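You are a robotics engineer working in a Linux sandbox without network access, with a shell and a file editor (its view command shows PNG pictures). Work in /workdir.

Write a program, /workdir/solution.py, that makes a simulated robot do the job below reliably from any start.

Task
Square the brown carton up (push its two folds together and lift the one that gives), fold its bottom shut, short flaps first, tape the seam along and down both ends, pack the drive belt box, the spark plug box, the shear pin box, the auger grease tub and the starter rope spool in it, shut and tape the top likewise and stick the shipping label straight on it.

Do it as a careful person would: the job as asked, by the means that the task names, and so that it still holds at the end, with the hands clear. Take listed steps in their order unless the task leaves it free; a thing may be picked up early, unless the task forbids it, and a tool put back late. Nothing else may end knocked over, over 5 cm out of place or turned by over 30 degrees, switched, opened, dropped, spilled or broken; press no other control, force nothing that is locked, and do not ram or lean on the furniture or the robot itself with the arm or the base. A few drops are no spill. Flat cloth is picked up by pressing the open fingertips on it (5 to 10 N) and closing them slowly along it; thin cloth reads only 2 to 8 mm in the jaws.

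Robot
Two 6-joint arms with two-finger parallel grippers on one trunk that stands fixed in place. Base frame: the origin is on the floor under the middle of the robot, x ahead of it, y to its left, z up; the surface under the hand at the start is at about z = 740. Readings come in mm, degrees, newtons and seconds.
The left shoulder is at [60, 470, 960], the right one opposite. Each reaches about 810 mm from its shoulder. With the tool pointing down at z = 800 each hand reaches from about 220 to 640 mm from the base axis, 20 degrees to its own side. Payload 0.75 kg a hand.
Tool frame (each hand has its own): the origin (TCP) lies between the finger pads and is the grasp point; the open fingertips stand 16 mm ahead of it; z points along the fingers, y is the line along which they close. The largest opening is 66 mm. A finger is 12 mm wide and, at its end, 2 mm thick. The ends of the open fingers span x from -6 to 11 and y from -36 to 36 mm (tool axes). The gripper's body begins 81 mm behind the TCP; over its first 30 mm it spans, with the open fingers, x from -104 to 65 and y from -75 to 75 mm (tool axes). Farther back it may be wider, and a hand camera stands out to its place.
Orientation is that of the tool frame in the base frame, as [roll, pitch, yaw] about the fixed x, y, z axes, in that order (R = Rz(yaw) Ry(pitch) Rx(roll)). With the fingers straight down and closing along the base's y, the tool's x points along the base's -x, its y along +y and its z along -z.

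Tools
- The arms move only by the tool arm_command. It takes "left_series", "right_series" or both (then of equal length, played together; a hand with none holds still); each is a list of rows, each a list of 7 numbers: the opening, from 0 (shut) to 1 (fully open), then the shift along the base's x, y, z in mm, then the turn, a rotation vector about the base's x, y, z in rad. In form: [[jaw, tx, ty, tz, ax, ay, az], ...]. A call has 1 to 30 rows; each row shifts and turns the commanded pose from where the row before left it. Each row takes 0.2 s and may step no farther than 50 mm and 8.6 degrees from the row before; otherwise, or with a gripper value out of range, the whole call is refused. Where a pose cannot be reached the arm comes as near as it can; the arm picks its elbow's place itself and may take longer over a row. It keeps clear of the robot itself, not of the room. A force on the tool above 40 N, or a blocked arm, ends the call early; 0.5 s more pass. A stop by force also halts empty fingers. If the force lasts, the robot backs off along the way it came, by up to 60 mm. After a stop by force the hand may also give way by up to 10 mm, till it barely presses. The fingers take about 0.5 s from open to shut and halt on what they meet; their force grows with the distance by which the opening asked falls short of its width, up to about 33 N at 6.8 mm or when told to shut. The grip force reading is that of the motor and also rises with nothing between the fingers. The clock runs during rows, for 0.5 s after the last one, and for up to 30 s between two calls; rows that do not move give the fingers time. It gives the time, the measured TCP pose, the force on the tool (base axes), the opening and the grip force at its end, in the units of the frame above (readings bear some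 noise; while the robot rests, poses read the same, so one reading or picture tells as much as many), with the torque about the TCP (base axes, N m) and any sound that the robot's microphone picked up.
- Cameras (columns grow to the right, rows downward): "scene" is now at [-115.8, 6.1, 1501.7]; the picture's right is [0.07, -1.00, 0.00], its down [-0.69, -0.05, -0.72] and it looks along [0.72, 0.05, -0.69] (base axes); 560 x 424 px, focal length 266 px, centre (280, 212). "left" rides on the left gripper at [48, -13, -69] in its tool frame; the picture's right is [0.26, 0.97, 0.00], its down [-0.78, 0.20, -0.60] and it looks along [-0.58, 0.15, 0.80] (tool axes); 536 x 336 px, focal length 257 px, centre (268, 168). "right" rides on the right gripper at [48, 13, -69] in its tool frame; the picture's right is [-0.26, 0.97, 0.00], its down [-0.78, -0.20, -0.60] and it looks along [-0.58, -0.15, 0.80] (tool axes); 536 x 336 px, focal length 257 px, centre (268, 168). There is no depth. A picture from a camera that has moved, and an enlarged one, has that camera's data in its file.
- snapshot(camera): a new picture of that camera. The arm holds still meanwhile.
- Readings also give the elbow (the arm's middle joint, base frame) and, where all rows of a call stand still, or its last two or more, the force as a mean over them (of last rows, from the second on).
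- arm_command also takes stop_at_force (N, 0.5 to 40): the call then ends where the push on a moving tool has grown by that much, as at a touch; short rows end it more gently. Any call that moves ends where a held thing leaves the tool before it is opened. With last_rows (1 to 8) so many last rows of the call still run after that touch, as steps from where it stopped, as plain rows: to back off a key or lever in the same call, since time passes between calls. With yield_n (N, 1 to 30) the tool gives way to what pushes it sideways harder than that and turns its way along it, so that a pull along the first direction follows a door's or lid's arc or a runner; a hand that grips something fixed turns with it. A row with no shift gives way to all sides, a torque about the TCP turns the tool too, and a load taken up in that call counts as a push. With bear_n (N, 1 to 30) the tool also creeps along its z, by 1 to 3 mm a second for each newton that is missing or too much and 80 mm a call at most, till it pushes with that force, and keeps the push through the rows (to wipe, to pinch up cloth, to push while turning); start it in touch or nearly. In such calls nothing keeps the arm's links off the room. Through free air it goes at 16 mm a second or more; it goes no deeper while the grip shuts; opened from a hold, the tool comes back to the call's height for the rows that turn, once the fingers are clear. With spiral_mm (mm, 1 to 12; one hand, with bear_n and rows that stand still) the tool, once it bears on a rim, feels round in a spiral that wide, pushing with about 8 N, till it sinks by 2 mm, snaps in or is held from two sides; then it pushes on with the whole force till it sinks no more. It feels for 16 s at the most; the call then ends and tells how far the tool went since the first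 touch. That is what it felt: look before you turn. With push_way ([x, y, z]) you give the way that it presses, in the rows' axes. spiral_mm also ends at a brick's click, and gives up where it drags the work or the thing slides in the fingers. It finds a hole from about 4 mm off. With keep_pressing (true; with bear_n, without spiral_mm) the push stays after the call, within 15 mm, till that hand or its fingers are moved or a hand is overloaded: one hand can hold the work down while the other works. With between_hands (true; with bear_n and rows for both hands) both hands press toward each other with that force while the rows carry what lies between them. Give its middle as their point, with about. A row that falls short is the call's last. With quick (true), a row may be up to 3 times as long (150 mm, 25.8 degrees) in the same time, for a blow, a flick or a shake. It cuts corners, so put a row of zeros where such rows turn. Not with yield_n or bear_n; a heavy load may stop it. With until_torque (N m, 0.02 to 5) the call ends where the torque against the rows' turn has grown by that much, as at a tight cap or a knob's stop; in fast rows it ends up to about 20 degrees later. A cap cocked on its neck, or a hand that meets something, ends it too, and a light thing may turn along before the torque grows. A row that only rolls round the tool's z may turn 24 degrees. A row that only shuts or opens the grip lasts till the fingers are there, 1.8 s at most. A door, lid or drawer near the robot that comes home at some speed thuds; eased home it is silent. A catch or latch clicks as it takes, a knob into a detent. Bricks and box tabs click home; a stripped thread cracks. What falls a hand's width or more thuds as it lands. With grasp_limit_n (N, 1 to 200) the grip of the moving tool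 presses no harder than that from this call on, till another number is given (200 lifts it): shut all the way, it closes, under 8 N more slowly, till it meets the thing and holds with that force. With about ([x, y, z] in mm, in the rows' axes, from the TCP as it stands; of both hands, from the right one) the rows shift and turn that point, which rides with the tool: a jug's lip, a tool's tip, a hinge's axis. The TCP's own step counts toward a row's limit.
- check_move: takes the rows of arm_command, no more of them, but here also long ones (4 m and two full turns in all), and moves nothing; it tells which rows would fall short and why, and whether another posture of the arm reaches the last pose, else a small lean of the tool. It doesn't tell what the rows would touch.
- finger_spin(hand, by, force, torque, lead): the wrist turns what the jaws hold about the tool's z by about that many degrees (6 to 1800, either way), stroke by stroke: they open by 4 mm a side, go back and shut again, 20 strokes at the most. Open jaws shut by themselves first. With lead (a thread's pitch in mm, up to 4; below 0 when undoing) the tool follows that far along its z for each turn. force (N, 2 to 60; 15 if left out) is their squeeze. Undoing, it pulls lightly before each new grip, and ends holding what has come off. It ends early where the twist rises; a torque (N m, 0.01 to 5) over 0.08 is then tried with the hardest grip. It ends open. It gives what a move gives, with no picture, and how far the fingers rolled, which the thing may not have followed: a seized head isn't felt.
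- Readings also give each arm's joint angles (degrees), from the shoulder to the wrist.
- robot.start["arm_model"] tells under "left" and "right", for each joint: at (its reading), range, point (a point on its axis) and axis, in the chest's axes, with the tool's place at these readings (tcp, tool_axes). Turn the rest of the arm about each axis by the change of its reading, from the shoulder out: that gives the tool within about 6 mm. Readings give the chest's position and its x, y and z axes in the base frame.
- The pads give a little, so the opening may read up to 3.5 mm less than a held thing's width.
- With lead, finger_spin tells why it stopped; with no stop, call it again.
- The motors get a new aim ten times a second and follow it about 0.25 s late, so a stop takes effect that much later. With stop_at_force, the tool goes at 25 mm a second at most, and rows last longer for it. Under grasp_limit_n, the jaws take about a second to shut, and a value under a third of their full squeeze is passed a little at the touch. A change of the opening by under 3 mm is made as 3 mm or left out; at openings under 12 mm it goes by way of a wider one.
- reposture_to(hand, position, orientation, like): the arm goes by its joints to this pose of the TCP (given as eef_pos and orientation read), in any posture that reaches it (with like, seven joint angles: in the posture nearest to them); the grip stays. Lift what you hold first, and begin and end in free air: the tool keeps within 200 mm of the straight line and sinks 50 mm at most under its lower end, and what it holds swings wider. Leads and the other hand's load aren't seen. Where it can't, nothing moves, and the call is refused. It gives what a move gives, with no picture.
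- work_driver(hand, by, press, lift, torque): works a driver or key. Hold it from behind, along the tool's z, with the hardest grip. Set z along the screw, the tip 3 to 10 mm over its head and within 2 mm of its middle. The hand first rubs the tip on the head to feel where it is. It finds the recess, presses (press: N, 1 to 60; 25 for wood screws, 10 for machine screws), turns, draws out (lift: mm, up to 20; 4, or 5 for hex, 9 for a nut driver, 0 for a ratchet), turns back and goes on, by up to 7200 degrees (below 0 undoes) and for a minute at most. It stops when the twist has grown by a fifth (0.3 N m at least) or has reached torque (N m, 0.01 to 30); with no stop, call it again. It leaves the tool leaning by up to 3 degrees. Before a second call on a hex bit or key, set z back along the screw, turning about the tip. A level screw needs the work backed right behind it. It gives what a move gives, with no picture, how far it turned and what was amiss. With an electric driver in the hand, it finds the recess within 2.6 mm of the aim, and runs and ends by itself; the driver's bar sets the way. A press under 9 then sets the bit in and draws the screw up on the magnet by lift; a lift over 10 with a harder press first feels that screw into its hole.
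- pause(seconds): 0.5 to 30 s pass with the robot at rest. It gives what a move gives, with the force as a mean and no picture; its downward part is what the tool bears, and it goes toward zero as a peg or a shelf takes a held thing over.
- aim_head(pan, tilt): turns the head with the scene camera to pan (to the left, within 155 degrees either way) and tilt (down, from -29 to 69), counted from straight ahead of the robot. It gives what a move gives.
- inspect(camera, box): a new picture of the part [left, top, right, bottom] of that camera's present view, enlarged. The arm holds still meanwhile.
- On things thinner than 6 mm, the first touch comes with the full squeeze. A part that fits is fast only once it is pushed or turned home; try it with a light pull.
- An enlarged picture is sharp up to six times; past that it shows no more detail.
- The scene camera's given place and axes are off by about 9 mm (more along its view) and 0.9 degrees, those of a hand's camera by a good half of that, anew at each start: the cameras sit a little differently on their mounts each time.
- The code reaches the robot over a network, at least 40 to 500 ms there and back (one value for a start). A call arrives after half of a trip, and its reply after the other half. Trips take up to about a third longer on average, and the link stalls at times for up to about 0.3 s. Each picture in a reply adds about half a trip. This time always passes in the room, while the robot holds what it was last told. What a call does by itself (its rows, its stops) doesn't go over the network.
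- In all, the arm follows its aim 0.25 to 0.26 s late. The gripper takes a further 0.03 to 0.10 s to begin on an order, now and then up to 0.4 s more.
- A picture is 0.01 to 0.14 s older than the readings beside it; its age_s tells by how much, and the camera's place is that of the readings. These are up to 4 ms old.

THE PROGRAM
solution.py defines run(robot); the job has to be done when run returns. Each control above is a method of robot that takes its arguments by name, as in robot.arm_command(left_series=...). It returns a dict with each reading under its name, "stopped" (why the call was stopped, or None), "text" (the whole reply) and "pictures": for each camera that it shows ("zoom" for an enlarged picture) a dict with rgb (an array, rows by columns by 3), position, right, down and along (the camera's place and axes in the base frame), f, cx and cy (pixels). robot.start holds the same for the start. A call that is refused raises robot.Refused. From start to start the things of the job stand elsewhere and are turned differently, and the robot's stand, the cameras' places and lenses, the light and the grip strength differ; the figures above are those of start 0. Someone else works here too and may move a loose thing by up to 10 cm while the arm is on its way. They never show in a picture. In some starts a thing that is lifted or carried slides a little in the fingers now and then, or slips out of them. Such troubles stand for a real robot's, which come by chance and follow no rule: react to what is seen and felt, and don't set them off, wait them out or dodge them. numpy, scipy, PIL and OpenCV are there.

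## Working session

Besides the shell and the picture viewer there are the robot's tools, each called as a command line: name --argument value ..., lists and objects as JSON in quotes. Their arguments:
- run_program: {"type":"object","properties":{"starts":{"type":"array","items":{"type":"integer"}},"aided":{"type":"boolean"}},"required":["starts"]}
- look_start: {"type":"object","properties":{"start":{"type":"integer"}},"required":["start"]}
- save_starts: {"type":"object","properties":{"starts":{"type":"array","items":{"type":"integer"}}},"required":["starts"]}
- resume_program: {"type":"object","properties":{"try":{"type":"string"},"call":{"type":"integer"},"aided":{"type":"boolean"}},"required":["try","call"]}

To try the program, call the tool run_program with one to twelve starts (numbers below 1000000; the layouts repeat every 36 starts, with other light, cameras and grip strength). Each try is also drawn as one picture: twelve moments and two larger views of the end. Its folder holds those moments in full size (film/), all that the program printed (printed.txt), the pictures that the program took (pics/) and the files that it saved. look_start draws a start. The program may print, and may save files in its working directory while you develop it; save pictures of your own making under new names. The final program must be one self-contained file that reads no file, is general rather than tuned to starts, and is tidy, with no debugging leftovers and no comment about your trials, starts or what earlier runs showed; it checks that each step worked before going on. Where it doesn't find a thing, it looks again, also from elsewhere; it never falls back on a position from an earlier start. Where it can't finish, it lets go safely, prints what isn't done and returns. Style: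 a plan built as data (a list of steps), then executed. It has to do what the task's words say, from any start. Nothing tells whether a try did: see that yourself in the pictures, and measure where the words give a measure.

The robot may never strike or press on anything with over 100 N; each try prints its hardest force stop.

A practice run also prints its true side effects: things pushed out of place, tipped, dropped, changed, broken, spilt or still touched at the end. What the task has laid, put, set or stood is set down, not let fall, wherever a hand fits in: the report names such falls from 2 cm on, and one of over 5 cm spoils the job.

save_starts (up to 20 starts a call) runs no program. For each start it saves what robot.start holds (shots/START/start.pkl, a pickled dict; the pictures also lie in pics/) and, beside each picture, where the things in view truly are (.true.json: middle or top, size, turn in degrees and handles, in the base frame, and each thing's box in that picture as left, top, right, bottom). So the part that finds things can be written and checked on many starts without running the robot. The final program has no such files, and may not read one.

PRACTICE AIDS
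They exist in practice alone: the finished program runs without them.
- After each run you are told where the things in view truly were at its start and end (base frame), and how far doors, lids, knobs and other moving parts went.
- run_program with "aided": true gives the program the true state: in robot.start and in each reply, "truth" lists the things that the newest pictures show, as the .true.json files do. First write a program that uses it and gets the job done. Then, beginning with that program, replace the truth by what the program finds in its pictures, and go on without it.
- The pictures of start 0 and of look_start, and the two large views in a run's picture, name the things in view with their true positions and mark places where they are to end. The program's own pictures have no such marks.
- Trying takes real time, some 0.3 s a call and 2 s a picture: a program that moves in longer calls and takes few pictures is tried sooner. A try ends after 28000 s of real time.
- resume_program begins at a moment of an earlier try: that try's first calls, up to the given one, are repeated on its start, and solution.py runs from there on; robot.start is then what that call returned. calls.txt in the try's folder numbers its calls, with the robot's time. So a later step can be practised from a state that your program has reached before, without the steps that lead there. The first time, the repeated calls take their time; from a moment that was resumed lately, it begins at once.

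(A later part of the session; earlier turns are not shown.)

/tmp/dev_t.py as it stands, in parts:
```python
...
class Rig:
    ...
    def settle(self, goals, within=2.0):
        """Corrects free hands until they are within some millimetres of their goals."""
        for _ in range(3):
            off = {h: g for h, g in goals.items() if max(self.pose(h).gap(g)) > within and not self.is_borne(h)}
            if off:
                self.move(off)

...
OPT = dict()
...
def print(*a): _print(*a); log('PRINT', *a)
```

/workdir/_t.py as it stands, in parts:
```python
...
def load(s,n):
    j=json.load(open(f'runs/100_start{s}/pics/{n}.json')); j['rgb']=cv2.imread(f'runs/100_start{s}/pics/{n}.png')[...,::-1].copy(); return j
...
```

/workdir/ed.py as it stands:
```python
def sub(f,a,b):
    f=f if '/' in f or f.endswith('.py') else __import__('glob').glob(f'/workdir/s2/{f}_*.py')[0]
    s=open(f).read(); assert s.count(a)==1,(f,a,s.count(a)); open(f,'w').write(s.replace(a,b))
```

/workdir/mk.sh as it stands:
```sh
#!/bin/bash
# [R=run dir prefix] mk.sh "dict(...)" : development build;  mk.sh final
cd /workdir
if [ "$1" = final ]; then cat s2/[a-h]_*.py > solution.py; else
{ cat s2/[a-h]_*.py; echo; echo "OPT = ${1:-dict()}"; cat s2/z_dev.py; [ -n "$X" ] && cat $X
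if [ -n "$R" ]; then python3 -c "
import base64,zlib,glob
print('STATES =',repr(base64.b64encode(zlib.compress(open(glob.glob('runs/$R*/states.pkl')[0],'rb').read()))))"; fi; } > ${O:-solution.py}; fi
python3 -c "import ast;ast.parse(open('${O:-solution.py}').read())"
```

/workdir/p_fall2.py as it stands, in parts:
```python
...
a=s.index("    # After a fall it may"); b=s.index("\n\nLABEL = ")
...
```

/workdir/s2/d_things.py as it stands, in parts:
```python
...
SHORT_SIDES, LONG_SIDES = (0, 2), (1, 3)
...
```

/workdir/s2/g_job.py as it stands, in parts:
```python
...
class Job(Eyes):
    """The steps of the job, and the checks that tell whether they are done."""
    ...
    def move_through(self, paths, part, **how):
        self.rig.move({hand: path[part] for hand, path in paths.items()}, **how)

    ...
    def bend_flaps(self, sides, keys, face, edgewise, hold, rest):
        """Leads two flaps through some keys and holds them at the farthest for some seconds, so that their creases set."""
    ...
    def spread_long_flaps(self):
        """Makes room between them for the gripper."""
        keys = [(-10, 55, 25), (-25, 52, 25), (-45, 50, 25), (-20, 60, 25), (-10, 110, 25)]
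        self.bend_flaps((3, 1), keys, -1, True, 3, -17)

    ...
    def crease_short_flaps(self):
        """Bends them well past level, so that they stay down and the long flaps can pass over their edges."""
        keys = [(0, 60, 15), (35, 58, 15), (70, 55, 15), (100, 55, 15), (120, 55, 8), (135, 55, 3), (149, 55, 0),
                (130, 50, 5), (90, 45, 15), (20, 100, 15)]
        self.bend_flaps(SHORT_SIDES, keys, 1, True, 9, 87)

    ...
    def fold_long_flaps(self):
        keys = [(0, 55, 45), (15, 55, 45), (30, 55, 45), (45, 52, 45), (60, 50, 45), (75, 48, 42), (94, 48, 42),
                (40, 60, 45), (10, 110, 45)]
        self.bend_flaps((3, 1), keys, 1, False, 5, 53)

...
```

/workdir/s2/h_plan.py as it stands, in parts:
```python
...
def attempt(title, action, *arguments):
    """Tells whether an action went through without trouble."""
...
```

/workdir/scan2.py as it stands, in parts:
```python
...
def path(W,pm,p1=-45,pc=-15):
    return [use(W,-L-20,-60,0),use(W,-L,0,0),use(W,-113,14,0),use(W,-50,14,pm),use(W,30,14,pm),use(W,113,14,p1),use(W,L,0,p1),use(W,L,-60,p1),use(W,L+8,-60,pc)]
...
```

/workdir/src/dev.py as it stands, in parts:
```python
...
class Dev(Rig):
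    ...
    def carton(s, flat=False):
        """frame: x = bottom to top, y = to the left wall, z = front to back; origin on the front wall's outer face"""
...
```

View /workdir/runs/105_start242/film.png

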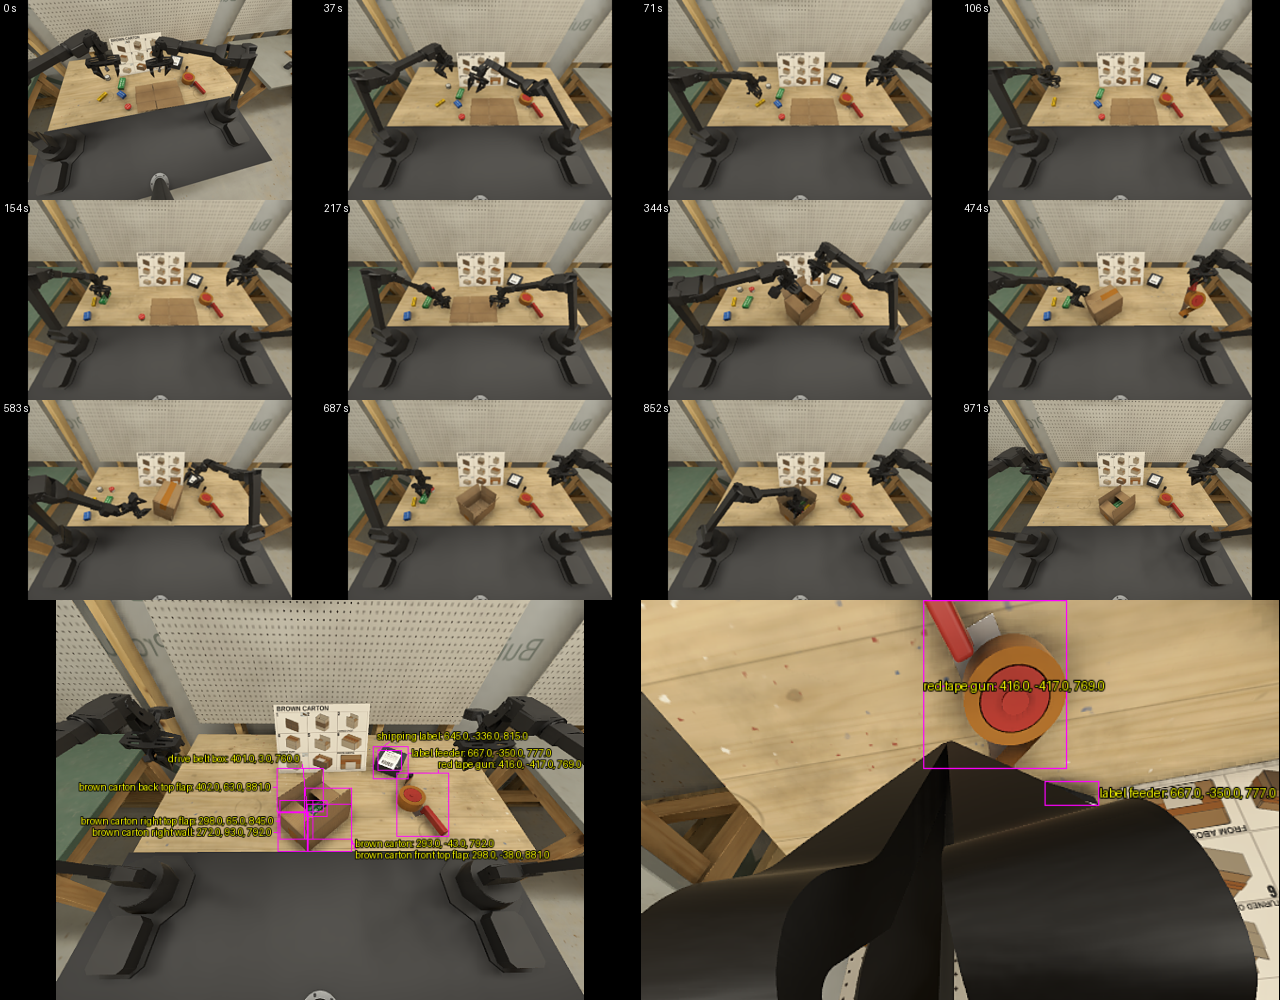

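```bash
cd /workdir; cp /tmp/a.png /tmp/tz.png; ls runs/105_start242/pics | grep png | tail -22 | tr '\n' ' '; python3 - <<'EOF'
import glob
from PIL import Image, ImageDraw
d='runs/105_start242/pics/'
fs=sorted(glob.glob(d+'*_zoom.png'),key=lambda f:int(f.split('/')[-1].split('_')[0]))
import json
fs=[f for f in fs if int(f.split('/')[-1].split('_')[0])>535]
fs=[f for f in fs if json.load(open(f[:-3]+'json'))['f']>900][:9]
W=Image.new('RGB',(530*3,400*3))
for i,f in enumerate(fs):
    im=Image.open(f).convert('RGB').resize((530,400)); ImageDraw.Draw(im).text((2,2),f[-12:],fill=(255,0,255)); W.paste(im,(530*(i%3),400*(i//3)))
W.save('/tmp/a.png')
EOF
grep -h "find_carton" runs/09[5-9]_*/log.txt 2>/dev/null | head -0; for f in runs/09[5-9]_*/log.txt; do grep -A14 "== .* fold the short top flaps down" $f | grep find_carton | cut -c1-230; done
```

```text
524_left.png 543_zoom.png 544_zoom.png 549_zoom.png 554_zoom.png 558_zoom.png 563_zoom.png 564_zoom.png 565_zoom.png 566_zoom.png 568_zoom.png 573_zoom.png 574_zoom.png 575_zoom.png 576_zoom.png 579_zoom.png 584_zoom.png 589_zoom.png 594_zoom.png 595_zoom.png 596_zoom.png 597_zoom.png    find_carton #476 2.1s  q 0.75 343 14 844 m138 t92 up1.00 fl [ 81. -16.  84. -18.] | expected 343 14 844 m138 t90 up1.00 fl [ 87. -16.  87. -18.] | true 343 10 843 m137 t93 up1.00 fl [ 85. -18.  nan -18.]
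   find_carton #542 2.1s  q 0.78 339 5 844 m136 t93 up1.00 fl [ 82. -16.  85. -20.] | expected 338 5 844 m136 t90 up1.00 fl [ 87. -16.  87. -20.] | true 342 7 843 m136 t93 up1.00 fl [ 83. -19.  85. -19.]
   find_carton #465 2.2s  q 0.77 342 12 844 m136 t92 up1.00 fl [ 82. -18.  86. -21.] | expected 342 12 844 m135 t90 up1.00 fl [ 87. -18.  87. -20.] | true 344 12 843 m135 t93 up1.00 fl [ 83. -19.  nan -20.]
   find_carton #472 1.4s  q 0.75 341 14 844 m136 t92 up1.00 fl [82. 46. 86. 50.] | expected 342 12 844 m136 t90 up1.00 fl [82. 53. 86. 53.] | true 344 14 843 m136 t91 up1.00 fl [88. nan nan 50.]
   find_carton #509 1.9s  q 0.73 347 11 844 m138 t91 up1.00 fl [ 90. -16.  86. -18.] | expected 347 11 844 m137 t90 up1.00 fl [ 87. -16.  87. -18.] | true 345 7 843 m137 t93 up1.00 fl [ 91. -18.  nan -18.]
   find_carton #487 2.2s  q 0.72 344 14 844 m135 t90 up1.00 fl [ 87. -17.  88. -20.] | expected 345 14 844 m134 t90 up1.00 fl [ 87. -16.  87. -20.] | true 346 16 843 m134 t93 up1.00 fl [ 91. -18.  nan -19.]
   find_carton #506 2.0s  q 0.79 342 14 844 m136 t92 up1.00 fl [ 84. -16.  83. -20.] | expected 342 14 844 m136 t90 up1.00 fl [ 87. -16.  87. -20.] | true 333 10 843 m136 t93 up1.00 fl [ 85. -19.  nan -20.]
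   find_carton #567 1.9s  q 0.78 342 12 844 m137 t92 up1.00 fl [ 80. -16.  85. -18.] | expected 342 12 844 m136 t90 up1.00 fl [ 87. -17.  87. -16.] | true 345 14 843 m137 t93 up1.00 fl [ 82. -20.  nan -18.]
   find_carton #462 1.3s  q 0.78 343 7 844 m138 t92 up1.00 fl [ 88. -16.  84. -18.] | expected 343 7 844 m138 t90 up1.00 fl [ 87. -17.  87. -18.] | true 337 6 843 m138 t93 up1.00 fl [ 88. -18.  85. -18.]
```

View /tmp/a.png

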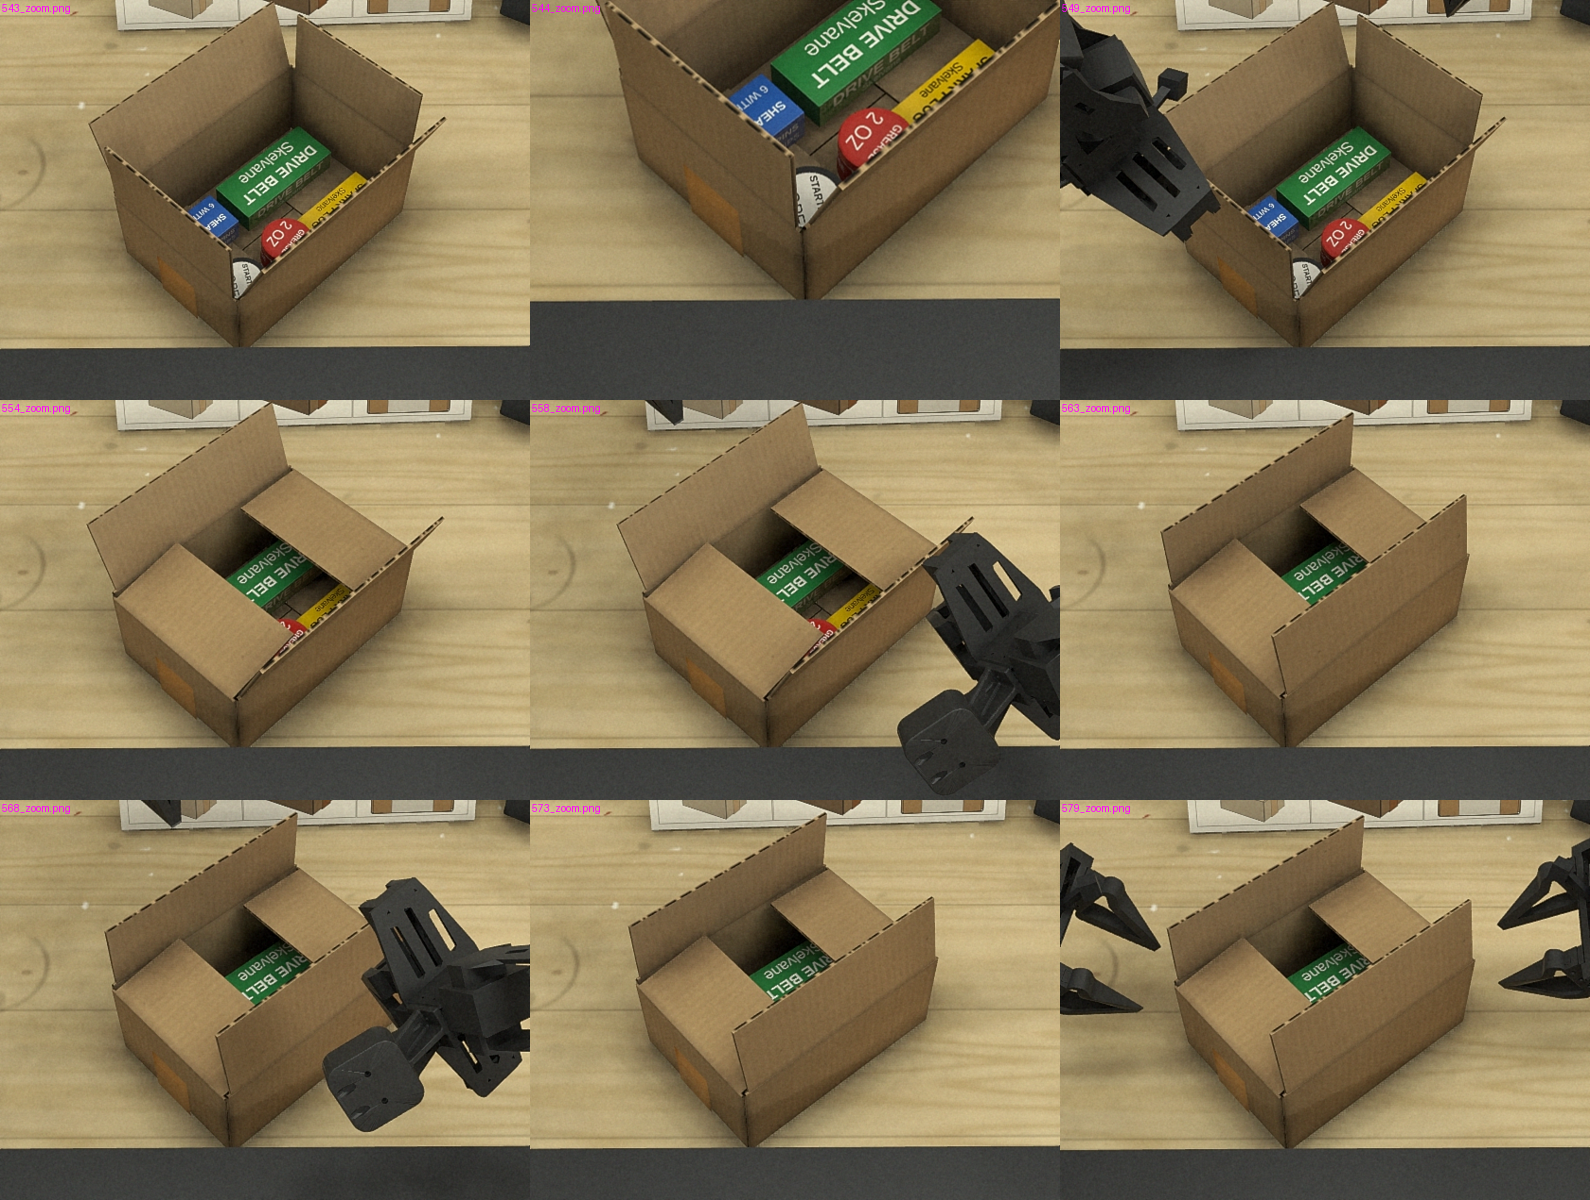

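View /tmp/tz.png

```text
read_image /tmp/tz.png failed: ret.returncode=1, ret.stderr=b'convert: the picture is 4200x908 pixels; each side may be at most 4096\n'
```

```bash
cd /workdir; cat x_crease.py; grep -l "CREASE\|crease" runs/*/printed.txt 2>/dev/null | head; for f in $(grep -l "def experiment" runs/0[4-9]*/solution.py | xargs grep -l "bend_flaps(SHORT_SIDES, keys, 1, True, hold\|for hold" | head -6); do echo $f; cut -c1-200 $(dirname $f)/printed.txt | head -20; done; echo; for f in runs/0[89]*/log.txt; do a=$(grep -A14 "== .* fold the short top flaps down" $f | grep find_carton | head -1 | sed 's/.*q [0-9.]* //; s/| expected.*| true/| true/' ); [ -n "$a" ] && echo "$(dirname $f | cut -c6-) $a"; done | cut -c1-170
```

```text
def keyed(job, sides, keys, face, edgewise, holds={}):
    carton = job.carton; carton.shear = 90
    variant = {hand: [option for sway in (0, -5, 5, -10, 10, -20, 20) for option in both_rolls(
            0.2 * abs(sway), [on_flap(carton, side, key, face, sway, edgewise) for key in keys])[:2 - edgewise]]
            for hand, side in zip(HANDS, sides)}
    choice = job.rig.choose([variant], job.obstacles(carton), carton.panels(without=sides), dict.fromkeys(HANDS, 0), 12)
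    paths = job.approach(choice, dict.fromkeys(HANDS, 0))
    for i in range(1, len(keys)):
        log('    key', keys[i])
        job.move_through(paths, i, step=12)
        if i in holds:
            job.rig.call('pause', seconds=holds[i]); log('    after hold', show_carton(true_carton(job.rig.now)))
    job.carton = job.read_carton()
def crease(job, a, hold, n=1):
    keys = [(30, 108, 15), (60, 58, 15), (100, 55, 15)] + [(120, 55, 8), (a, 55, 0), (100, 50, 10)] * n + [(40, 100, 15)]
    keyed(job, SHORT_SIDES, keys, 1, True, {4: hold})
def try_long(job):
    keys = [(-33, 108, 45), (-33, 60, 45), (0, 55, 45), (10, 55, 45), (20, 55, 45), (28, 55, 45), (-33, 60, 45), (-33, 108, 45)]
    keyed(job, (3, 1), keys, 1, False, {5: 4})
def experiment(job):
    job.cameras.zoom(job.carton.middle, 180)
    crease(job, 140, 0.5)
    crease(job, 140, 20)
    crease(job, 140, 0.5, 3)
    crease(job, 150, 0.5)
    try_long(job)
runs/080_start22/solution.py
runs/081_start12/solution.py
runs/083_start12/solution.py
runs/085_start3/solution.py
CRASH in take the label  in take_label
    self.find(self.feeder)
    ~~~~~~~~~^^^^^^^^^^^^^
  File "solution.py", line 2322, in wrapper
    with open('looks.pkl', 'ab') as f: pickle.dump(rec, f)
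                                       ~~~~~~~~~~~^^^^^^^^
AttributeError: Can't get local object 'experiment.<locals>.peeling'

runs/085_start30/solution.py
CRASH in take the label  in take_label
    self.find(self.feeder)
    ~~~~~~~~~^^^^^^^^^^^^^
  File "solution.py", line 2322, in wrapper
    with open('looks.pkl', 'ab') as f: pickle.dump(rec, f)
                                       ~~~~~~~~~~~^^^^^^^^
AttributeError: Can't get local object 'experiment.<locals>.peeling'

runs/085_start45/solution.py
CRASH in take the label  in take_label
    self.find(self.feeder)
    ~~~~~~~~~^^^^^^^^^^^^^
  File "solution.py", line 2322, in wrapper
    with open('looks.pkl', 'ab') as f: pickle.dump(rec, f)
                                       ~~~~~~~~~~~^^^^^^^^
AttributeError: Can't get local object 'experiment.<locals>.peeling'


084_start45 343 11 844 m136 t92 up1.00 fl [ 89. -16.  88. -16.] | true 344 12 843 m137 t93 up1.00 fl [ 89. -18.  nan -18.]
084_start53 343 20 844 m134 t92 up1.00 fl [ 87. -18.  85. -23.] | true 348 18 843 m133 t93 up1.00 fl [ 89. -20.  nan -22.]
084_start60 341 7 844 m136 t92 up1.00 fl [ 84. -16.  88. -20.] | true 342 7 843 m136 t93 up1.00 fl [ 84. -19.  88. -17.]
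087_start42 342 12 844 m139 t91 up1.00 fl [ 88. -23.  86. -16.] | true 342 11 843 m137 t93 up1.00 fl [ 90. -21.  nan -17.]
089_start40 343 11 844 m136 t91 up1.00 fl [ 78. -18.  87. -18.] | true 346 9 843 m135 t93 up1.00 fl [ 83. -20.  nan -19.]
089_start83 337 9 844 m136 t93 up1.00 fl [ 84. -18.  86. -19.] | true 338 10 843 m136 t93 up1.00 fl [ 85. -18.  86. -20.]
095_start110 343 14 844 m138 t92 up1.00 fl [ 81. -16.  84. -18.] | true 343 10 843 m137 t93 up1.00 fl [ 85. -18.  nan -18.]
095_start115 339 5 844 m136 t93 up1.00 fl [ 82. -16.  85. -20.] | true 342 7 843 m136 t93 up1.00 fl [ 83. -19.  85. -19.]
095_start116 342 12 844 m136 t92 up1.00 fl [ 82. -18.  86. -21.] | true 344 12 843 m135 t93 up1.00 fl [ 83. -19.  nan -20.]
095_start118 347 11 844 m138 t91 up1.00 fl [ 90. -16.  86. -18.] | true 345 7 843 m137 t93 up1.00 fl [ 91. -18.  nan -18.]
096_start121 344 14 844 m135 t90 up1.00 fl [ 87. -17.  88. -20.] | true 346 16 843 m134 t93 up1.00 fl [ 91. -18.  nan -19.]
096_start122 342 14 844 m136 t92 up1.00 fl [ 84. -16.  83. -20.] | true 333 10 843 m136 t93 up1.00 fl [ 85. -19.  nan -20.]
096_start123 342 12 844 m137 t92 up1.00 fl [ 80. -16.  85. -18.] | true 345 14 843 m137 t93 up1.00 fl [ 82. -20.  nan -18.]
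096_start124 343 7 844 m138 t92 up1.00 fl [ 88. -16.  84. -18.] | true 337 6 843 m138 t93 up1.00 fl [ 88. -18.  85. -18.]
```

```bash
cd /workdir; python3 -c "
from PIL import Image
im=Image.open('/tmp/tz.png'); print(im.size); w,h=im.size
W=Image.new('RGB',(2100,227*5))
W.paste(im.crop((0,0,2100,908)),(0,0)); W.paste(im.crop((2100,227,4200,454)),(0,908)); W.save('/tmp/a.png')"; f=runs/096_*; f=$(ls -d runs/09[56]_* | head -1); grep -A16 "== .* fold the short top flaps down" $f/log.txt | cut -c1-220;  grep -A10 "== .* fold the long top flaps" $f/log.txt | cut -c1-220
```

```text
(4200, 908)
== 25 fold the short top flaps down #467 t846 real 1490
  #468 |l 230 118 940 e -1 4 -1 F 1 1 1 w0 |r 457 -87 939 e 3 -1 -2 F -6 -5 -2 w0 || 343 10 843 m137 t93 up1.00 fl [ -1. -18.   0. -18.] far [90. nan 90. nan] 
  #469 |l 233 110 943 e 2 -3 2 F -2 5 -1 w0 |r 454 -87 939 e 0 0 -2 F 10 8 1 w0 
  #470 |l 231 115 940 e -1 2 -1 F 2 -4 -1 w0 
   check_place #471 0.3s  Carton  
  #472 |l 286 61 800 e 1 -5 4 F -1 3 3 w0 |r 398 -33 799 e -3 6 3 F 0 3 4 w0 || 343 10 843 m137 t93 up1.00 fl [141.  nan 138.  nan] far [90. 90. 90. nan] 
  #474 |l 279 70 933 e -3 1 -4 F 0 0 -4 w0 |r 407 -45 931 e 2 -3 -5 F 0 -1 -4 w0 || 343 10 843 m137 t93 up1.00 fl [ 85. -18.  84. -18.] far [nan nan 90. nan] 
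  #475 |l 354 446 1025 e -2 2 1 F 5 -1 1 w0 |r 357 -443 1028 e 1 1 3 F 4 1 2 w0 || 343 10 843 m137 t93 up1.00 fl [ 85. -18.  nan -18.] far [nan nan nan nan] 
   find_carton #476 2.1s  q 0.75 343 14 844 m138 t92 up1.00 fl [ 81. -16.  84. -18.] | expected 343 14 844 m138 t90 up1.00 fl [ 87. -16.  87. -18.] | true 343 10 843 m137 t93 up1.00 fl [ 85. -18.  nan -18.]
== 26 fold the long top flaps #476 t881 real 1550
  #477 |l 437 120 931 e 0 1 0 F -4 2 -1 w0 |r 249 -92 934 e 1 0 4 F 0 1 2 w0 || 343 10 843 m137 t93 up1.00 fl [ 85. -18.  84. -18.] far [nan 90. nan 90.] 
  #478 |r 247 -91 930 e -1 0 -1 F 0 0 2 w0 
   check_place #479 0.3s  Carton  
  #480 |l 365 34 850 e 3 -1 6 F 2 1 8 w0 |r 326 -4 853 e 2 3 10 F -1 -2 6 w0 || 344 14 843 m137 t91 up1.00 fl [90. 81. 89. 85.] far [nan 90. nan 90.] 
  #482 |l 383 59 947 e 0 1 -6 F 0 0 -2 w0 |r 301 -34 944 e -2 -3 -8 F 0 -1 -4 w0 || 344 14 843 m137 t91 up1.00 fl [88. 47. 87. 50.] far [nan 90. nan nan] 
  #483 |l 354 446 1026 e -2 2 1 F 6 -1 2 w0 |r 359 -445 1025 e 2 -1 1 F 2 1 -2 w0 || 344 14 843 m137 t91 up1.00 fl [88. nan nan 50.] far [nan nan nan nan] 
   find_carton #484 1.2s  q 0.74 344 17 844 m138 t91 up1.00 fl [81. 48. 84. 50.] | expected 343 14 844 m138 t90 up1.00 fl [81. 53. 84. 53.] | true 344 14 843 m137 t91 up1.00 fl [88. nan nan 50.]
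== 26 fold the long top flaps #476 t881 real 1550
  #477 |l 437 120 931 e 0 1 0 F -4 2 -1 w0 |r 249 -92 934 e 1 0 4 F 0 1 2 w0 || 343 10 843 m137 t93 up1.00 fl [ 85. -18.  84. -18.] far [nan 90. nan 90.] 
  #478 |r 247 -91 930 e -1 0 -1 F 0 0 2 w0 
   check_place #479 0.3s  Carton  
  #480 |l 365 34 850 e 3 -1 6 F 2 1 8 w0 |r 326 -4 853 e 2 3 10 F -1 -2 6 w0 || 344 14 843 m137 t91 up1.00 fl [90. 81. 89. 85.] far [nan 90. nan 90.] 
  #482 |l 383 59 947 e 0 1 -6 F 0 0 -2 w0 |r 301 -34 944 e -2 -3 -8 F 0 -1 -4 w0 || 344 14 843 m137 t91 up1.00 fl [88. 47. 87. 50.] far [nan 90. nan nan] 
  #483 |l 354 446 1026 e -2 2 1 F 6 -1 2 w0 |r 359 -445 1025 e 2 -1 1 F 2 1 -2 w0 || 344 14 843 m137 t91 up1.00 fl [88. nan nan 50.] far [nan nan nan nan] 
   find_carton #484 1.2s  q 0.74 344 17 844 m138 t91 up1.00 fl [81. 48. 84. 50.] | expected 343 14 844 m138 t90 up1.00 fl [81. 53. 84. 53.] | true 344 14 843 m137 t91 up1.00 fl [88. nan nan 50.]
== 27 slide the carton into reach to start taping its top #484 t907 real 1593
  #485 |l 311 172 849 e 0 -1 0 F 1 1 1 w66 |r 374 -144 846 e -4 -4 -3 F -1 -1 1 w66 || 344 14 843 m137 t91 up1.00 fl [88. 47. 87. 50.] far [nan nan 90. nan] 
  #486 |r 380 -139 849 e 2 2 0 F -5 -3 1 w66 
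```

View /tmp/a.png

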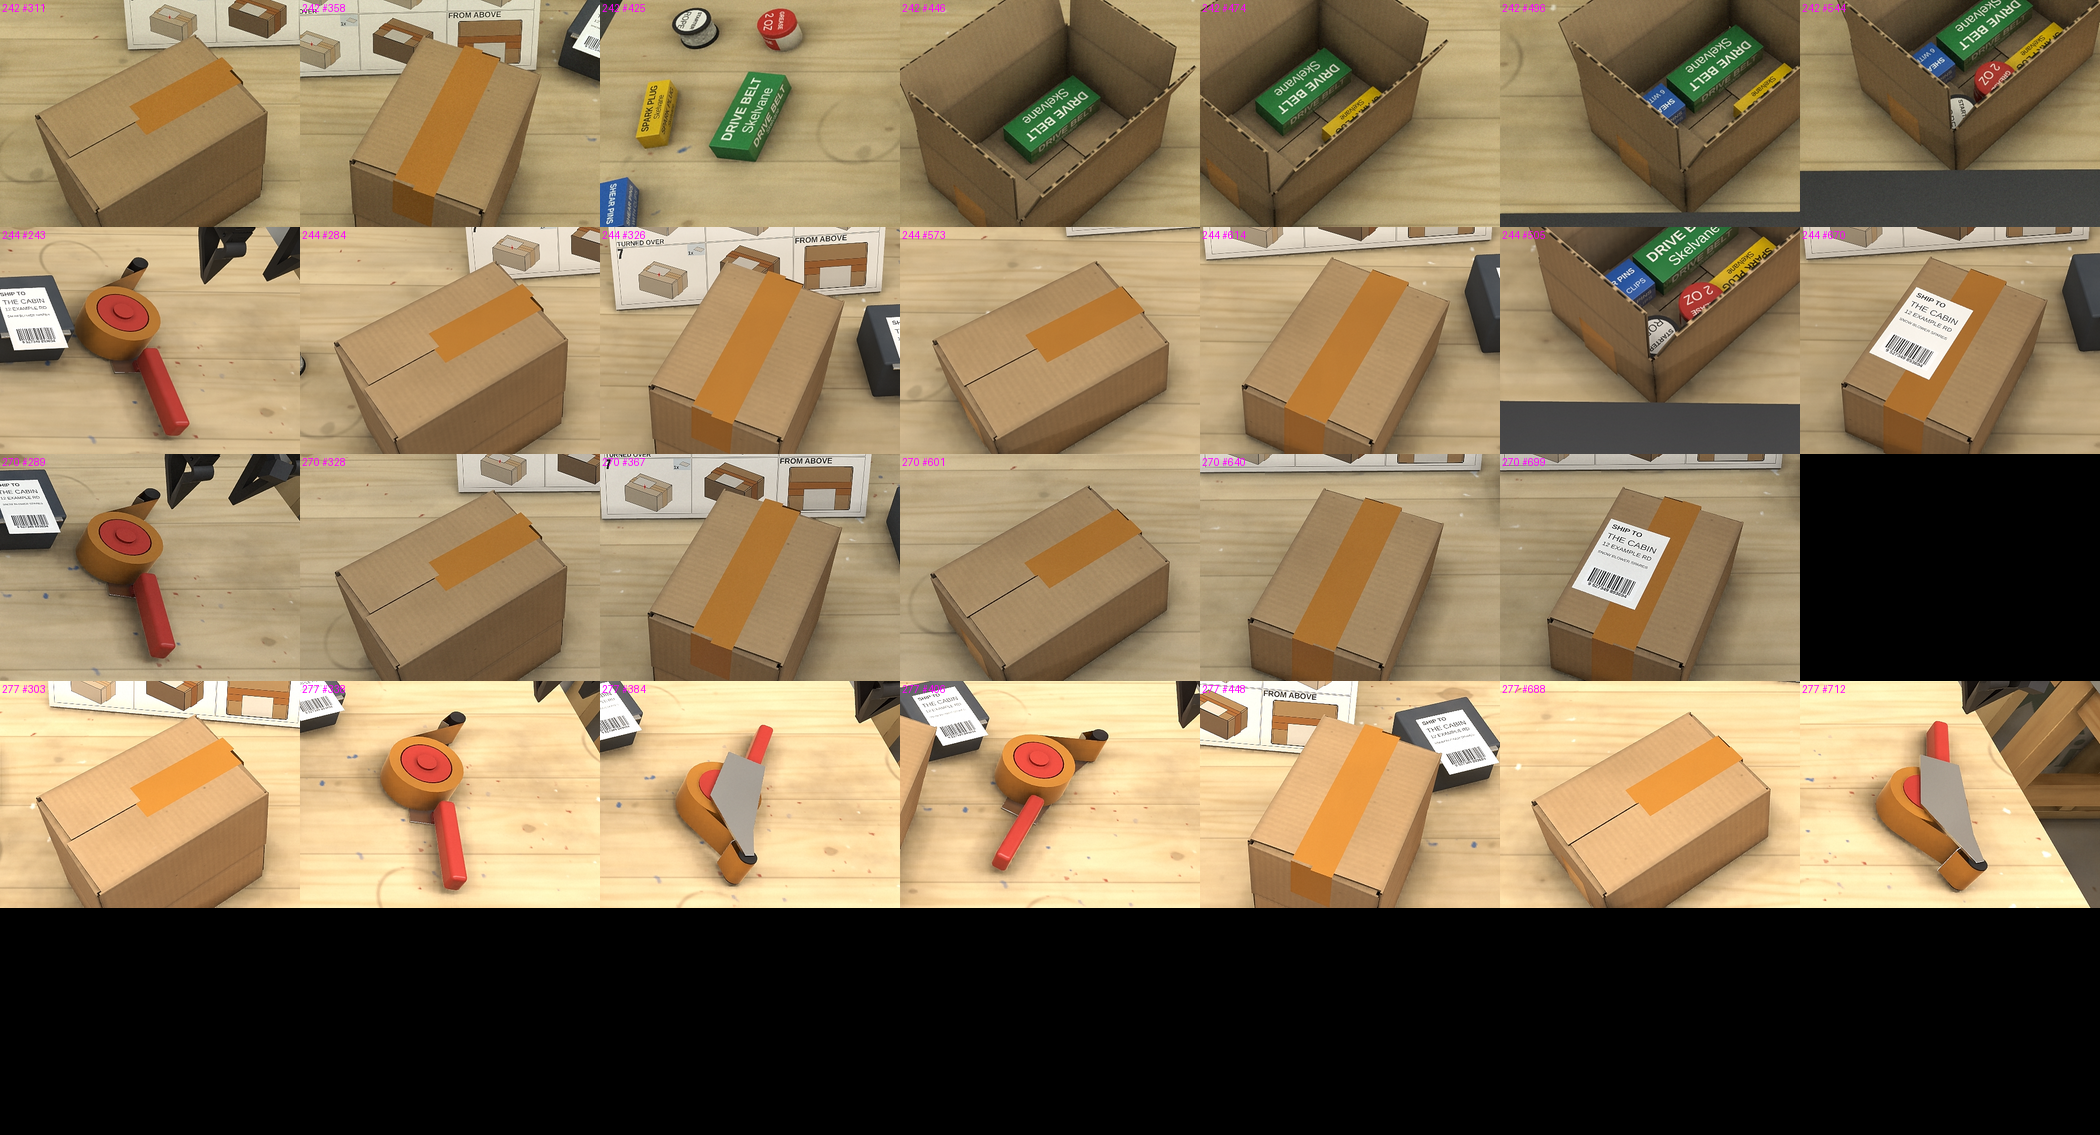

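```bash
cd /workdir; for f in $(grep -l "after hold" runs/*/log.txt); do echo $f; grep -B1 -A6 "after hold" $f | grep "after hold\|||" | sed 's/.*||//' | cut -c1-100 | head -30; done; for f in runs/0[89]*/log.txt; do for w in bottom top; do a=$(grep -A12 "== .* fold the short $w flaps down" $f | sed '/fold the long/,$d' | grep "^  #" | tail -3 | head -2 | sed 's/^  #[0-9]* |l [-0-9 ]*e \([-0-9 ]*\) F \([-0-9 ]*\) w0.*fl \(\[[^]]*\]\) far.*/e \1 F \2 \3/' | tr '\n' ' ' ); [ -n "$a" ] && echo "$(dirname $f | cut -c6-) $w $a"; done; done | cut -c1-170
```

```text
runs/080_start22/log.txt
 351 -33 917 m135 t87 up1.00 fl [135. -14. 143.  nan] far [-0. nan  0. nan] 
    after hold 351 -33 917 m135 t87 up1.00 fl [135. -14. 145.  nan] far [-0. nan  0. nan]
 351 -32 917 m135 t87 up1.00 fl [ 98. -14.  90. -15.] far [-0. nan nan nan] 
 351 -33 917 m135 t87 up1.00 fl [ 73. -14.  78. -15.] far [nan nan  0. nan] 
 351 -33 917 m135 t87 up1.00 fl [ 73. -14.  78. -15.] far [-0. nan nan nan] 
 351 -33 917 m135 t87 up1.00 fl [139.  nan 137. -15.] far [-0. nan  0. nan] 
    after hold 351 -33 917 m135 t87 up1.00 fl [140. -14. 140.  nan] far [-0. nan  0. nan]
 350 -32 917 m135 t87 up1.00 fl [ 98. -14.  90. -15.] far [-0. nan nan nan] 
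 350 -32 917 m135 t87 up1.00 fl [ 85. -14.  82. -15.] far [nan nan  0. nan] 
 350 -32 917 m135 t87 up1.00 fl [ 85. -14.  82. -15.] far [-0. nan nan nan] 
 351 -32 917 m135 t87 up1.00 fl [138.  nan 136. -15.] far [-0. nan  0. nan] 
    after hold 351 -32 917 m135 t87 up1.00 fl [138.  nan 137. -15.] far [-0. nan  0. nan]
 351 -32 917 m135 t87 up1.00 fl [100. -14.  93. -15.] far [-0. nan nan nan] 
 351 -32 917 m135 t87 up1.00 fl [116. -14. 119. -15.] far [nan nan  0. nan] 
 351 -32 917 m135 t87 up1.00 fl [139.  nan 136. -15.] far [-0. nan  0. nan] 
 351 -30 917 m135 t87 up1.00 fl [147.  nan 146. -15.] far [-0. nan -0. nan] 
    after hold 351 -30 917 m135 t87 up1.00 fl [147.  nan 146. -15.] far [-0. nan -0. nan]
 350 -30 917 m135 t87 up1.00 fl [101. -14.  97. -15.] far [-0. nan nan nan] 
 350 -30 917 m136 t87 up1.00 fl [ 87. -14.  85. -15.] far [nan nan -0. nan] 
 351 -28 917 m135 t89 up1.00 fl [87. 24. 86. 25.] far [nan nan nan  1.] 
    after hold 351 -28 917 m135 t89 up1.00 fl [87. 25. 86. 26.] far [nan  1. nan nan]
 346 -31 917 m137 t88 up1.00 fl [87.  7. 85.  7.] far [nan nan nan  1.] 
 346 -31 917 m137 t88 up1.00 fl [87.  7. 85.  7.] far [nan  2. nan nan] 
082_start12 bottom e 2 0 5 F 1 0 3 [141. -20. 146.  nan] e -3 -2 0 F 0 -1 -2 [ 86. -20.  89. -20.] 
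082_start22 bottom e 3 0 2 F 2 -3 2 [146. -20. 144.  nan] e -1 -2 3 F 1 -1 -2 [ 90. -20.  88. -21.] 
082_start22 top e 3 -1 2 F -1 3 2 [144.  nan 142.  nan] e -4 2 -1 F 0 0 -3 [ 91. -19.  89. -20.] 
082_start30 bottom e 2 2 1 F 2 -3 3 [148. -18. 140.  nan] e -2 -4 1 F 0 0 -3 [ 95. -18.  93. -20.] 
082_start5 bottom e 2 -3 3 F 1 -2 3 [145. -19. 144.  nan] e -1 -1 0 F 0 0 -3 [ 97. -19.  96. -20.] 
082_start5 top e 3 -4 7 F 0 3 2 [140.  nan 140.  nan] e -1 1 -5 F 0 0 -3 [ 89. -17.  85. -19.] 
084_start36 bottom e 2 1 1 F 0 -2 2 [147.  nan 142. -21.] e -3 -4 2 F -1 0 -3 [ 93. -20.  92. -21.] 
084_start45 bottom e 0 2 1 F 2 -2 2 [149.  nan 140. -19.] e 1 -2 3 F 0 0 -4 [ 97. -19.  95. -19.] 
084_start45 top e 3 -5 5 F -1 2 2 [140.  nan 141.  nan] e -3 2 -3 F 0 1 -3 [ 89. -18.  88. -18.] 
084_start53 bottom e 1 1 3 F 0 -2 2 [151.  nan 143. -22.] e -2 -5 2 F 0 0 -2 [ 98. -20.  98. -22.] 
084_start53 top e 3 -5 9 F -1 1 3 [141.  nan 139.  nan] e -4 2 -3 F 1 -1 -3 [ 89. -20.  85. -22.] 
084_start60 bottom e 1 -1 1 F 2 -1 3 [145.  nan 141. -23.] e -1 -4 2 F 2 -1 -2 [ 90. -21.  86. -22.] 
084_start60 top e 3 -4 5 F -1 1 3 [138.  nan 143.  nan] e -4 2 -3 F 0 -1 -3 [ 84. -19.  88. -17.] 
087_start37 bottom e 1 -1 4 F 2 -3 3 [144.  nan 141. -21.] e -3 -2 0 F 0 0 -3 [ 94. -19.  92. -21.] 
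087_start42 bottom e 2 -1 3 F 2 -4 3 [147. -20. 138.  nan] e 0 -1 2 F 0 0 -3 [ 91. -20.  84. -20.] 
087_start42 top e 5 -4 5 F -2 3 2 [139.  nan 139.  nan] e -4 4 -4 F 0 0 -3 [ 90. -21.  85. -17.] 
089_start38 bottom e 3 2 0 F 0 1 2 [149.  nan 142. -19.] e -2 -3 2 F 1 1 -4 [ 92. -19.  86. -19.] 
089_start40 bottom e 2 0 1 F 1 0 2 [145.  nan 143. -19.] e 0 -3 2 F 0 0 -4 [ 96. -20.  95. -19.] 
089_start40 top e 4 -3 6 F -1 4 2 [138.  nan 143.  nan] e -3 2 -4 F 0 1 -4 [ 83. -20.  88. -19.] 
089_start83 bottom e 2 -1 2 F 1 -1 2 [145. -19. 143.  nan] e -1 -5 2 F 0 0 -2 [ 96. -19.  94. -21.] 
089_start83 top e 6 -4 4 F 0 2 4 [140.  nan 140.  nan] e -5 2 -2 F 0 0 -3 [ 85. -18.  86. -20.] 
095_start110 bottom e 2 4 0 F 2 -2 2 [150.  nan 140. -19.] e -3 -6 2 F 0 0 -3 [ 93. -18.  86. -19.] 
095_start110 top e 1 -5 4 F -1 3 3 [141.  nan 138.  nan] e -3 1 -4 F 0 0 -4 [ 85. -18.  84. -18.] 
095_start115 bottom e 2 1 4 F 2 -3 2 [144. -20. 142.  nan] e 0 -4 3 F -1 0 -3 [ 89. -20.  87. -20.] 
095_start115 top e 4 -5 6 F -1 3 2 [137.  nan 139.  nan] e -4 2 -2 F 0 0 -3 [ 83. -19.  85. -19.] 
095_start116 bottom e 1 0 3 F 3 -3 4 [145. -18. 143.  nan] e -2 -2 1 F 0 0 -4 [ 90. -18.  88. -19.] 
095_start116 top e 4 -4 7 F -1 2 3 [137.  nan 139.  nan] e -5 2 -5 F 1 0 -4 [ 83. -19.  85. -20.] 
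095_start118 bottom e 2 0 1 F 2 -3 4 [146.  nan 140. -20.] e -1 -3 2 F 1 -1 -2 [ 90. -17.  86. -20.] 
095_start118 top e 3 -1 4 F 0 2 3 [142.  nan 140.  nan] e -4 0 -3 F -1 0 -3 [ 91. -18.  85. -18.] 
096_start121 bottom e 2 0 3 F 1 -3 2 [145.  nan 142. -21.] e -2 -2 2 F 1 0 -4 [ 93. -19.  92. -21.] 
096_start121 top e 2 -3 3 F -1 3 3 [142.  nan 140.  nan] e -5 3 -2 F 0 1 -3 [ 91. -18.  88. -19.] 
096_start122 bottom e 2 4 1 F 0 3 2 [149.  nan 141. -21.] e -3 -3 2 F 0 0 -2 [ 95. -19.  93. -21.] 
096_start122 top e 5 -4 5 F -1 2 3 [140.  nan 138.  nan] e -4 0 -2 F 1 0 -4 [ 85. -19.  84. -20.] 
096_start123 bottom e 2 3 -1 F -2 3 1 [147.  nan 138. -20.] e -3 -4 3 F 0 0 -3 [ 89. -19.  85. -20.] 
096_start123 top e 6 -4 6 F 0 3 2 [136.  nan 140.  nan] e -6 4 -3 F 0 1 -3 [ 82. -20.  86. -18.] 
096_start124 bottom e 3 0 2 F 2 -3 3 [144.  nan 141. -20.] e -2 -2 2 F 0 -1 -3 [ 89. -18.  86. -20.] 
096_start124 top e 5 -2 5 F -1 3 2 [138.  nan 139.  nan] e -3 1 -1 F 0 0 -3 [ 88. -18.  85. -18.] 
```

```bash
cd /workdir; cat > _e.py <<'EOF'
from ed import sub
sub('g', '''    def bend_flaps(self, sides, keys, face, edgewise, hold, rest):''', '''    def bend_flaps(self, sides, keys, face, edgewise, hold, rest, within=np.inf):''')
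sub('g', '''        self.move_through(paths, slice(1, farthest), step=12)
''', '''        self.move_through(paths, slice(1, farthest), step=12)
        self.rig.settle({hand: path[farthest - 1] for hand, path in paths.items()}, within)
''')
sub('g', '''    def crease_short_flaps(self):''', '''    def crease_short_flaps(self, angle=145):''')
sub('g', '''(135, 55, 3), (149, 55, 0),''', '''(135, 55, 3), (angle, 55, 0),''')
sub('g', '''self.bend_flaps(SHORT_SIDES, keys, 1, True, 9, 87)''', '''self.bend_flaps(SHORT_SIDES, keys, 1, True, 9, 88, within=2.5)''')
sub('g', '''    def fold_long_flaps(self):
''', '''    def fold_long_flaps(self):
        """If they have caught on the edge of a short flap, they are spread again and the short ones creased farther."""
        if -9 < self.carton.flaps[list(LONG_SIDES)].max() < 30:
            self.spread_long_flaps()
            self.crease_short_flaps(152)
''')
sub('h', '''Job.fold_long_flaps, Job.long_flaps_are_folded)]''', '''Job.fold_long_flaps, Job.long_flaps_are_folded, tries=4)]''')
EOF
python3 _e.py; awk 'length>126' s2/[a-h]_*.py; grep -n "def bend_flaps" -A12 s2/g_job.py
cat > x_jam.py <<'EOF'
def experiment(job):
    job.carton.flaps[[1, 3]] = 11, 2
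    job.fold_long_flaps(); print('JAM RECOVERY OK', job.carton.flaps)
EOF
(timeout 100 python3 mock2.py 26 > /tmp/m1.txt 2>&1 &  X=x_jam.py OPT="dict(until='fold the long top flaps')" timeout 100 python3 mock2.py 26 > /tmp/m2.txt 2>&1; wait); cat /tmp/m1.txt /tmp/m2.txt
```

```text
539:    def bend_flaps(self, sides, keys, face, edgewise, hold, rest, within=np.inf):
540-        """Leads two flaps through some keys and holds them at the farthest for some seconds, so that their creases set."""
541-        paths, angles = self.reach_for_flaps(sides, keys, face, edgewise)
542-        farthest = np.argmax(angles) + 1
543-        self.carton.flaps[list(sides)] = rest
544-        self.move_through(paths, slice(1, farthest), step=12)
545-        self.rig.settle({hand: path[farthest - 1] for hand, path in paths.items()}, within)
546-        self.rig.wait(hold)
547-        self.move_through(paths, slice(farthest, None), step=15)
548-        self.stand_back_and_look(self.carton)
549-
550-    def long_flaps_are_spread(self):
551-        return self.carton.flaps[list(LONG_SIDES)].max() < -9
-- 26
ALL DONE
   sim 1083 real 19
-- 26
CRASH in fold the short top flaps down oose(variants, self.obstacles(thing), touched, openings, enough)
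  File "/workdir/mock2.py", line 92, in noted
    try: c=choose(s,*a,**k)
           ~~~~~~^^^^^^^^^^
  File "/tmp/mock_24227.py", line 569, in choose
    raise Stuck('the hands cannot get there')
sol.Stuck: the hands cannot get there

   sim 832 real 17
```

```bash
cd /workdir; cat > x_jam.py <<'EOF'
def experiment(job):
    import copy
    for a in (11, 2, 20):
        job.carton.flaps[[1, 3]] = a, 2
        print('spread', a, attempt('spread', job.spread_long_flaps), job.carton.flaps)
        job.carton.flaps[[1, 3]] = -17
    for a in (152, 150, 149, 148):
        job.carton.flaps[[0, 2]] = 81, 86
        print('crease', a, attempt('crease', job.crease_short_flaps, a), job.carton.flaps)
EOF
(X=x_jam.py OPT="dict(until='fold the long bottom flaps')" timeout 100 python3 mock2.py 26 > /tmp/m1.txt 2>&1 &  X=x_jam.py OPT="dict(until='fold the long top flaps')" timeout 100 python3 mock2.py 3 > /tmp/m2.txt 2>&1; wait); cat /tmp/m1.txt /tmp/m2.txt
```

```text
-- 26
spread 11 True [ 88. -17.  88. -17.]
spread 2 True [ 88. -17.  88. -17.]
Trouble as I spread: the hands cannot get there.
spread 20 False [88. 20. 88.  2.]
Trouble as I crease: the hands cannot get there.
crease 152 False [ 81. -17.  86. -17.]
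Trouble as I crease: the hands cannot get there.
crease 150 False [ 81. -17.  86. -17.]
Trouble as I crease: the hands cannot get there.
crease 149 False [ 81. -17.  86. -17.]
Trouble as I crease: the hands cannot get there.
crease 148 False [ 81. -17.  86. -17.]
   sim 349 real 10
-- 3
spread 11 True [ 88. -17.  88. -17.]
spread 2 True [ 88. -17.  88. -17.]
Trouble as I spread: the hands cannot get there.
spread 20 False [88. 20. 88.  2.]
Trouble as I crease: the hands cannot get there.
crease 152 False [ 81. -17.  86. -17.]
Trouble as I crease: the hands cannot get there.
crease 150 False [ 81. -17.  86. -17.]
Trouble as I crease: the hands cannot get there.
crease 149 False [ 81. -17.  86. -17.]
Trouble as I crease: the hands cannot get there.
crease 148 False [ 81. -17.  86. -17.]
   sim 829 real 14
```

```bash
cd /workdir; cat > _e.py <<'EOF'
from ed import sub
sub('g', '''        keys = [(first - face * 18, 108, keys[0][2]), (first - face * 18, 60, keys[0][2]),
''', '''        keys = [(min(first - face * 18, 30), 108, keys[0][2]), (first - face * 18, 60, keys[0][2]),
''')
EOF
python3 _e.py; sed -i 's/for a in (11, 2, 20)/for a in (11, 20, 29)/; s/(152, 150, 149, 148)/(152, 150, 145)/' x_jam.py
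(X=x_jam.py OPT="dict(until='fold the long bottom flaps')" timeout 100 python3 mock2.py 26 > /tmp/m1.txt 2>&1 &  X=x_jam.py OPT="dict(until='fold the long top flaps')" timeout 100 python3 mock2.py 3 > /tmp/m2.txt 2>&1; wait); cat /tmp/m1.txt /tmp/m2.txt
```

```text
-- 26
spread 11 True [ 88. -17.  88. -17.]
spread 20 True [ 88. -17.  88. -17.]
spread 29 True [ 88. -17.  88. -17.]
crease 152 True [ 88. -17.  88. -17.]
crease 150 True [ 88. -17.  88. -17.]
crease 145 True [ 88. -17.  88. -17.]
   sim 462 real 10
-- 3
spread 11 True [ 88. -17.  88. -17.]
spread 20 True [ 88. -17.  88. -17.]
spread 29 True [ 88. -17.  88. -17.]
crease 152 True [ 88. -17.  88. -17.]
crease 150 True [ 88. -17.  88. -17.]
crease 145 True [ 88. -17.  88. -17.]
   sim 941 real 16
```

```bash
cd /workdir; awk 'length>126' s2/[a-h]_*.py; (timeout 100 python3 mock2.py 29 31 > /tmp/m1.txt 2>&1 & timeout 100 python3 mock2.py 32 26 > /tmp/m2.txt 2>&1; wait); cat /tmp/m1.txt /tmp/m2.txt | tr '\n' ' '; ./mk.sh final; cp solution.py final_106.py; rm -rf s2_bak_106; cp -r s2 s2_bak_106; grep -c "DevRig\|OPT" solution.py
```

```text
-- 29 ALL DONE    sim 1110 real 19 -- 31 ALL DONE    sim 1046 real 17 -- 32 ALL DONE    sim 1069 real 19 -- 26 ALL DONE    sim 1083 real 18 0
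```

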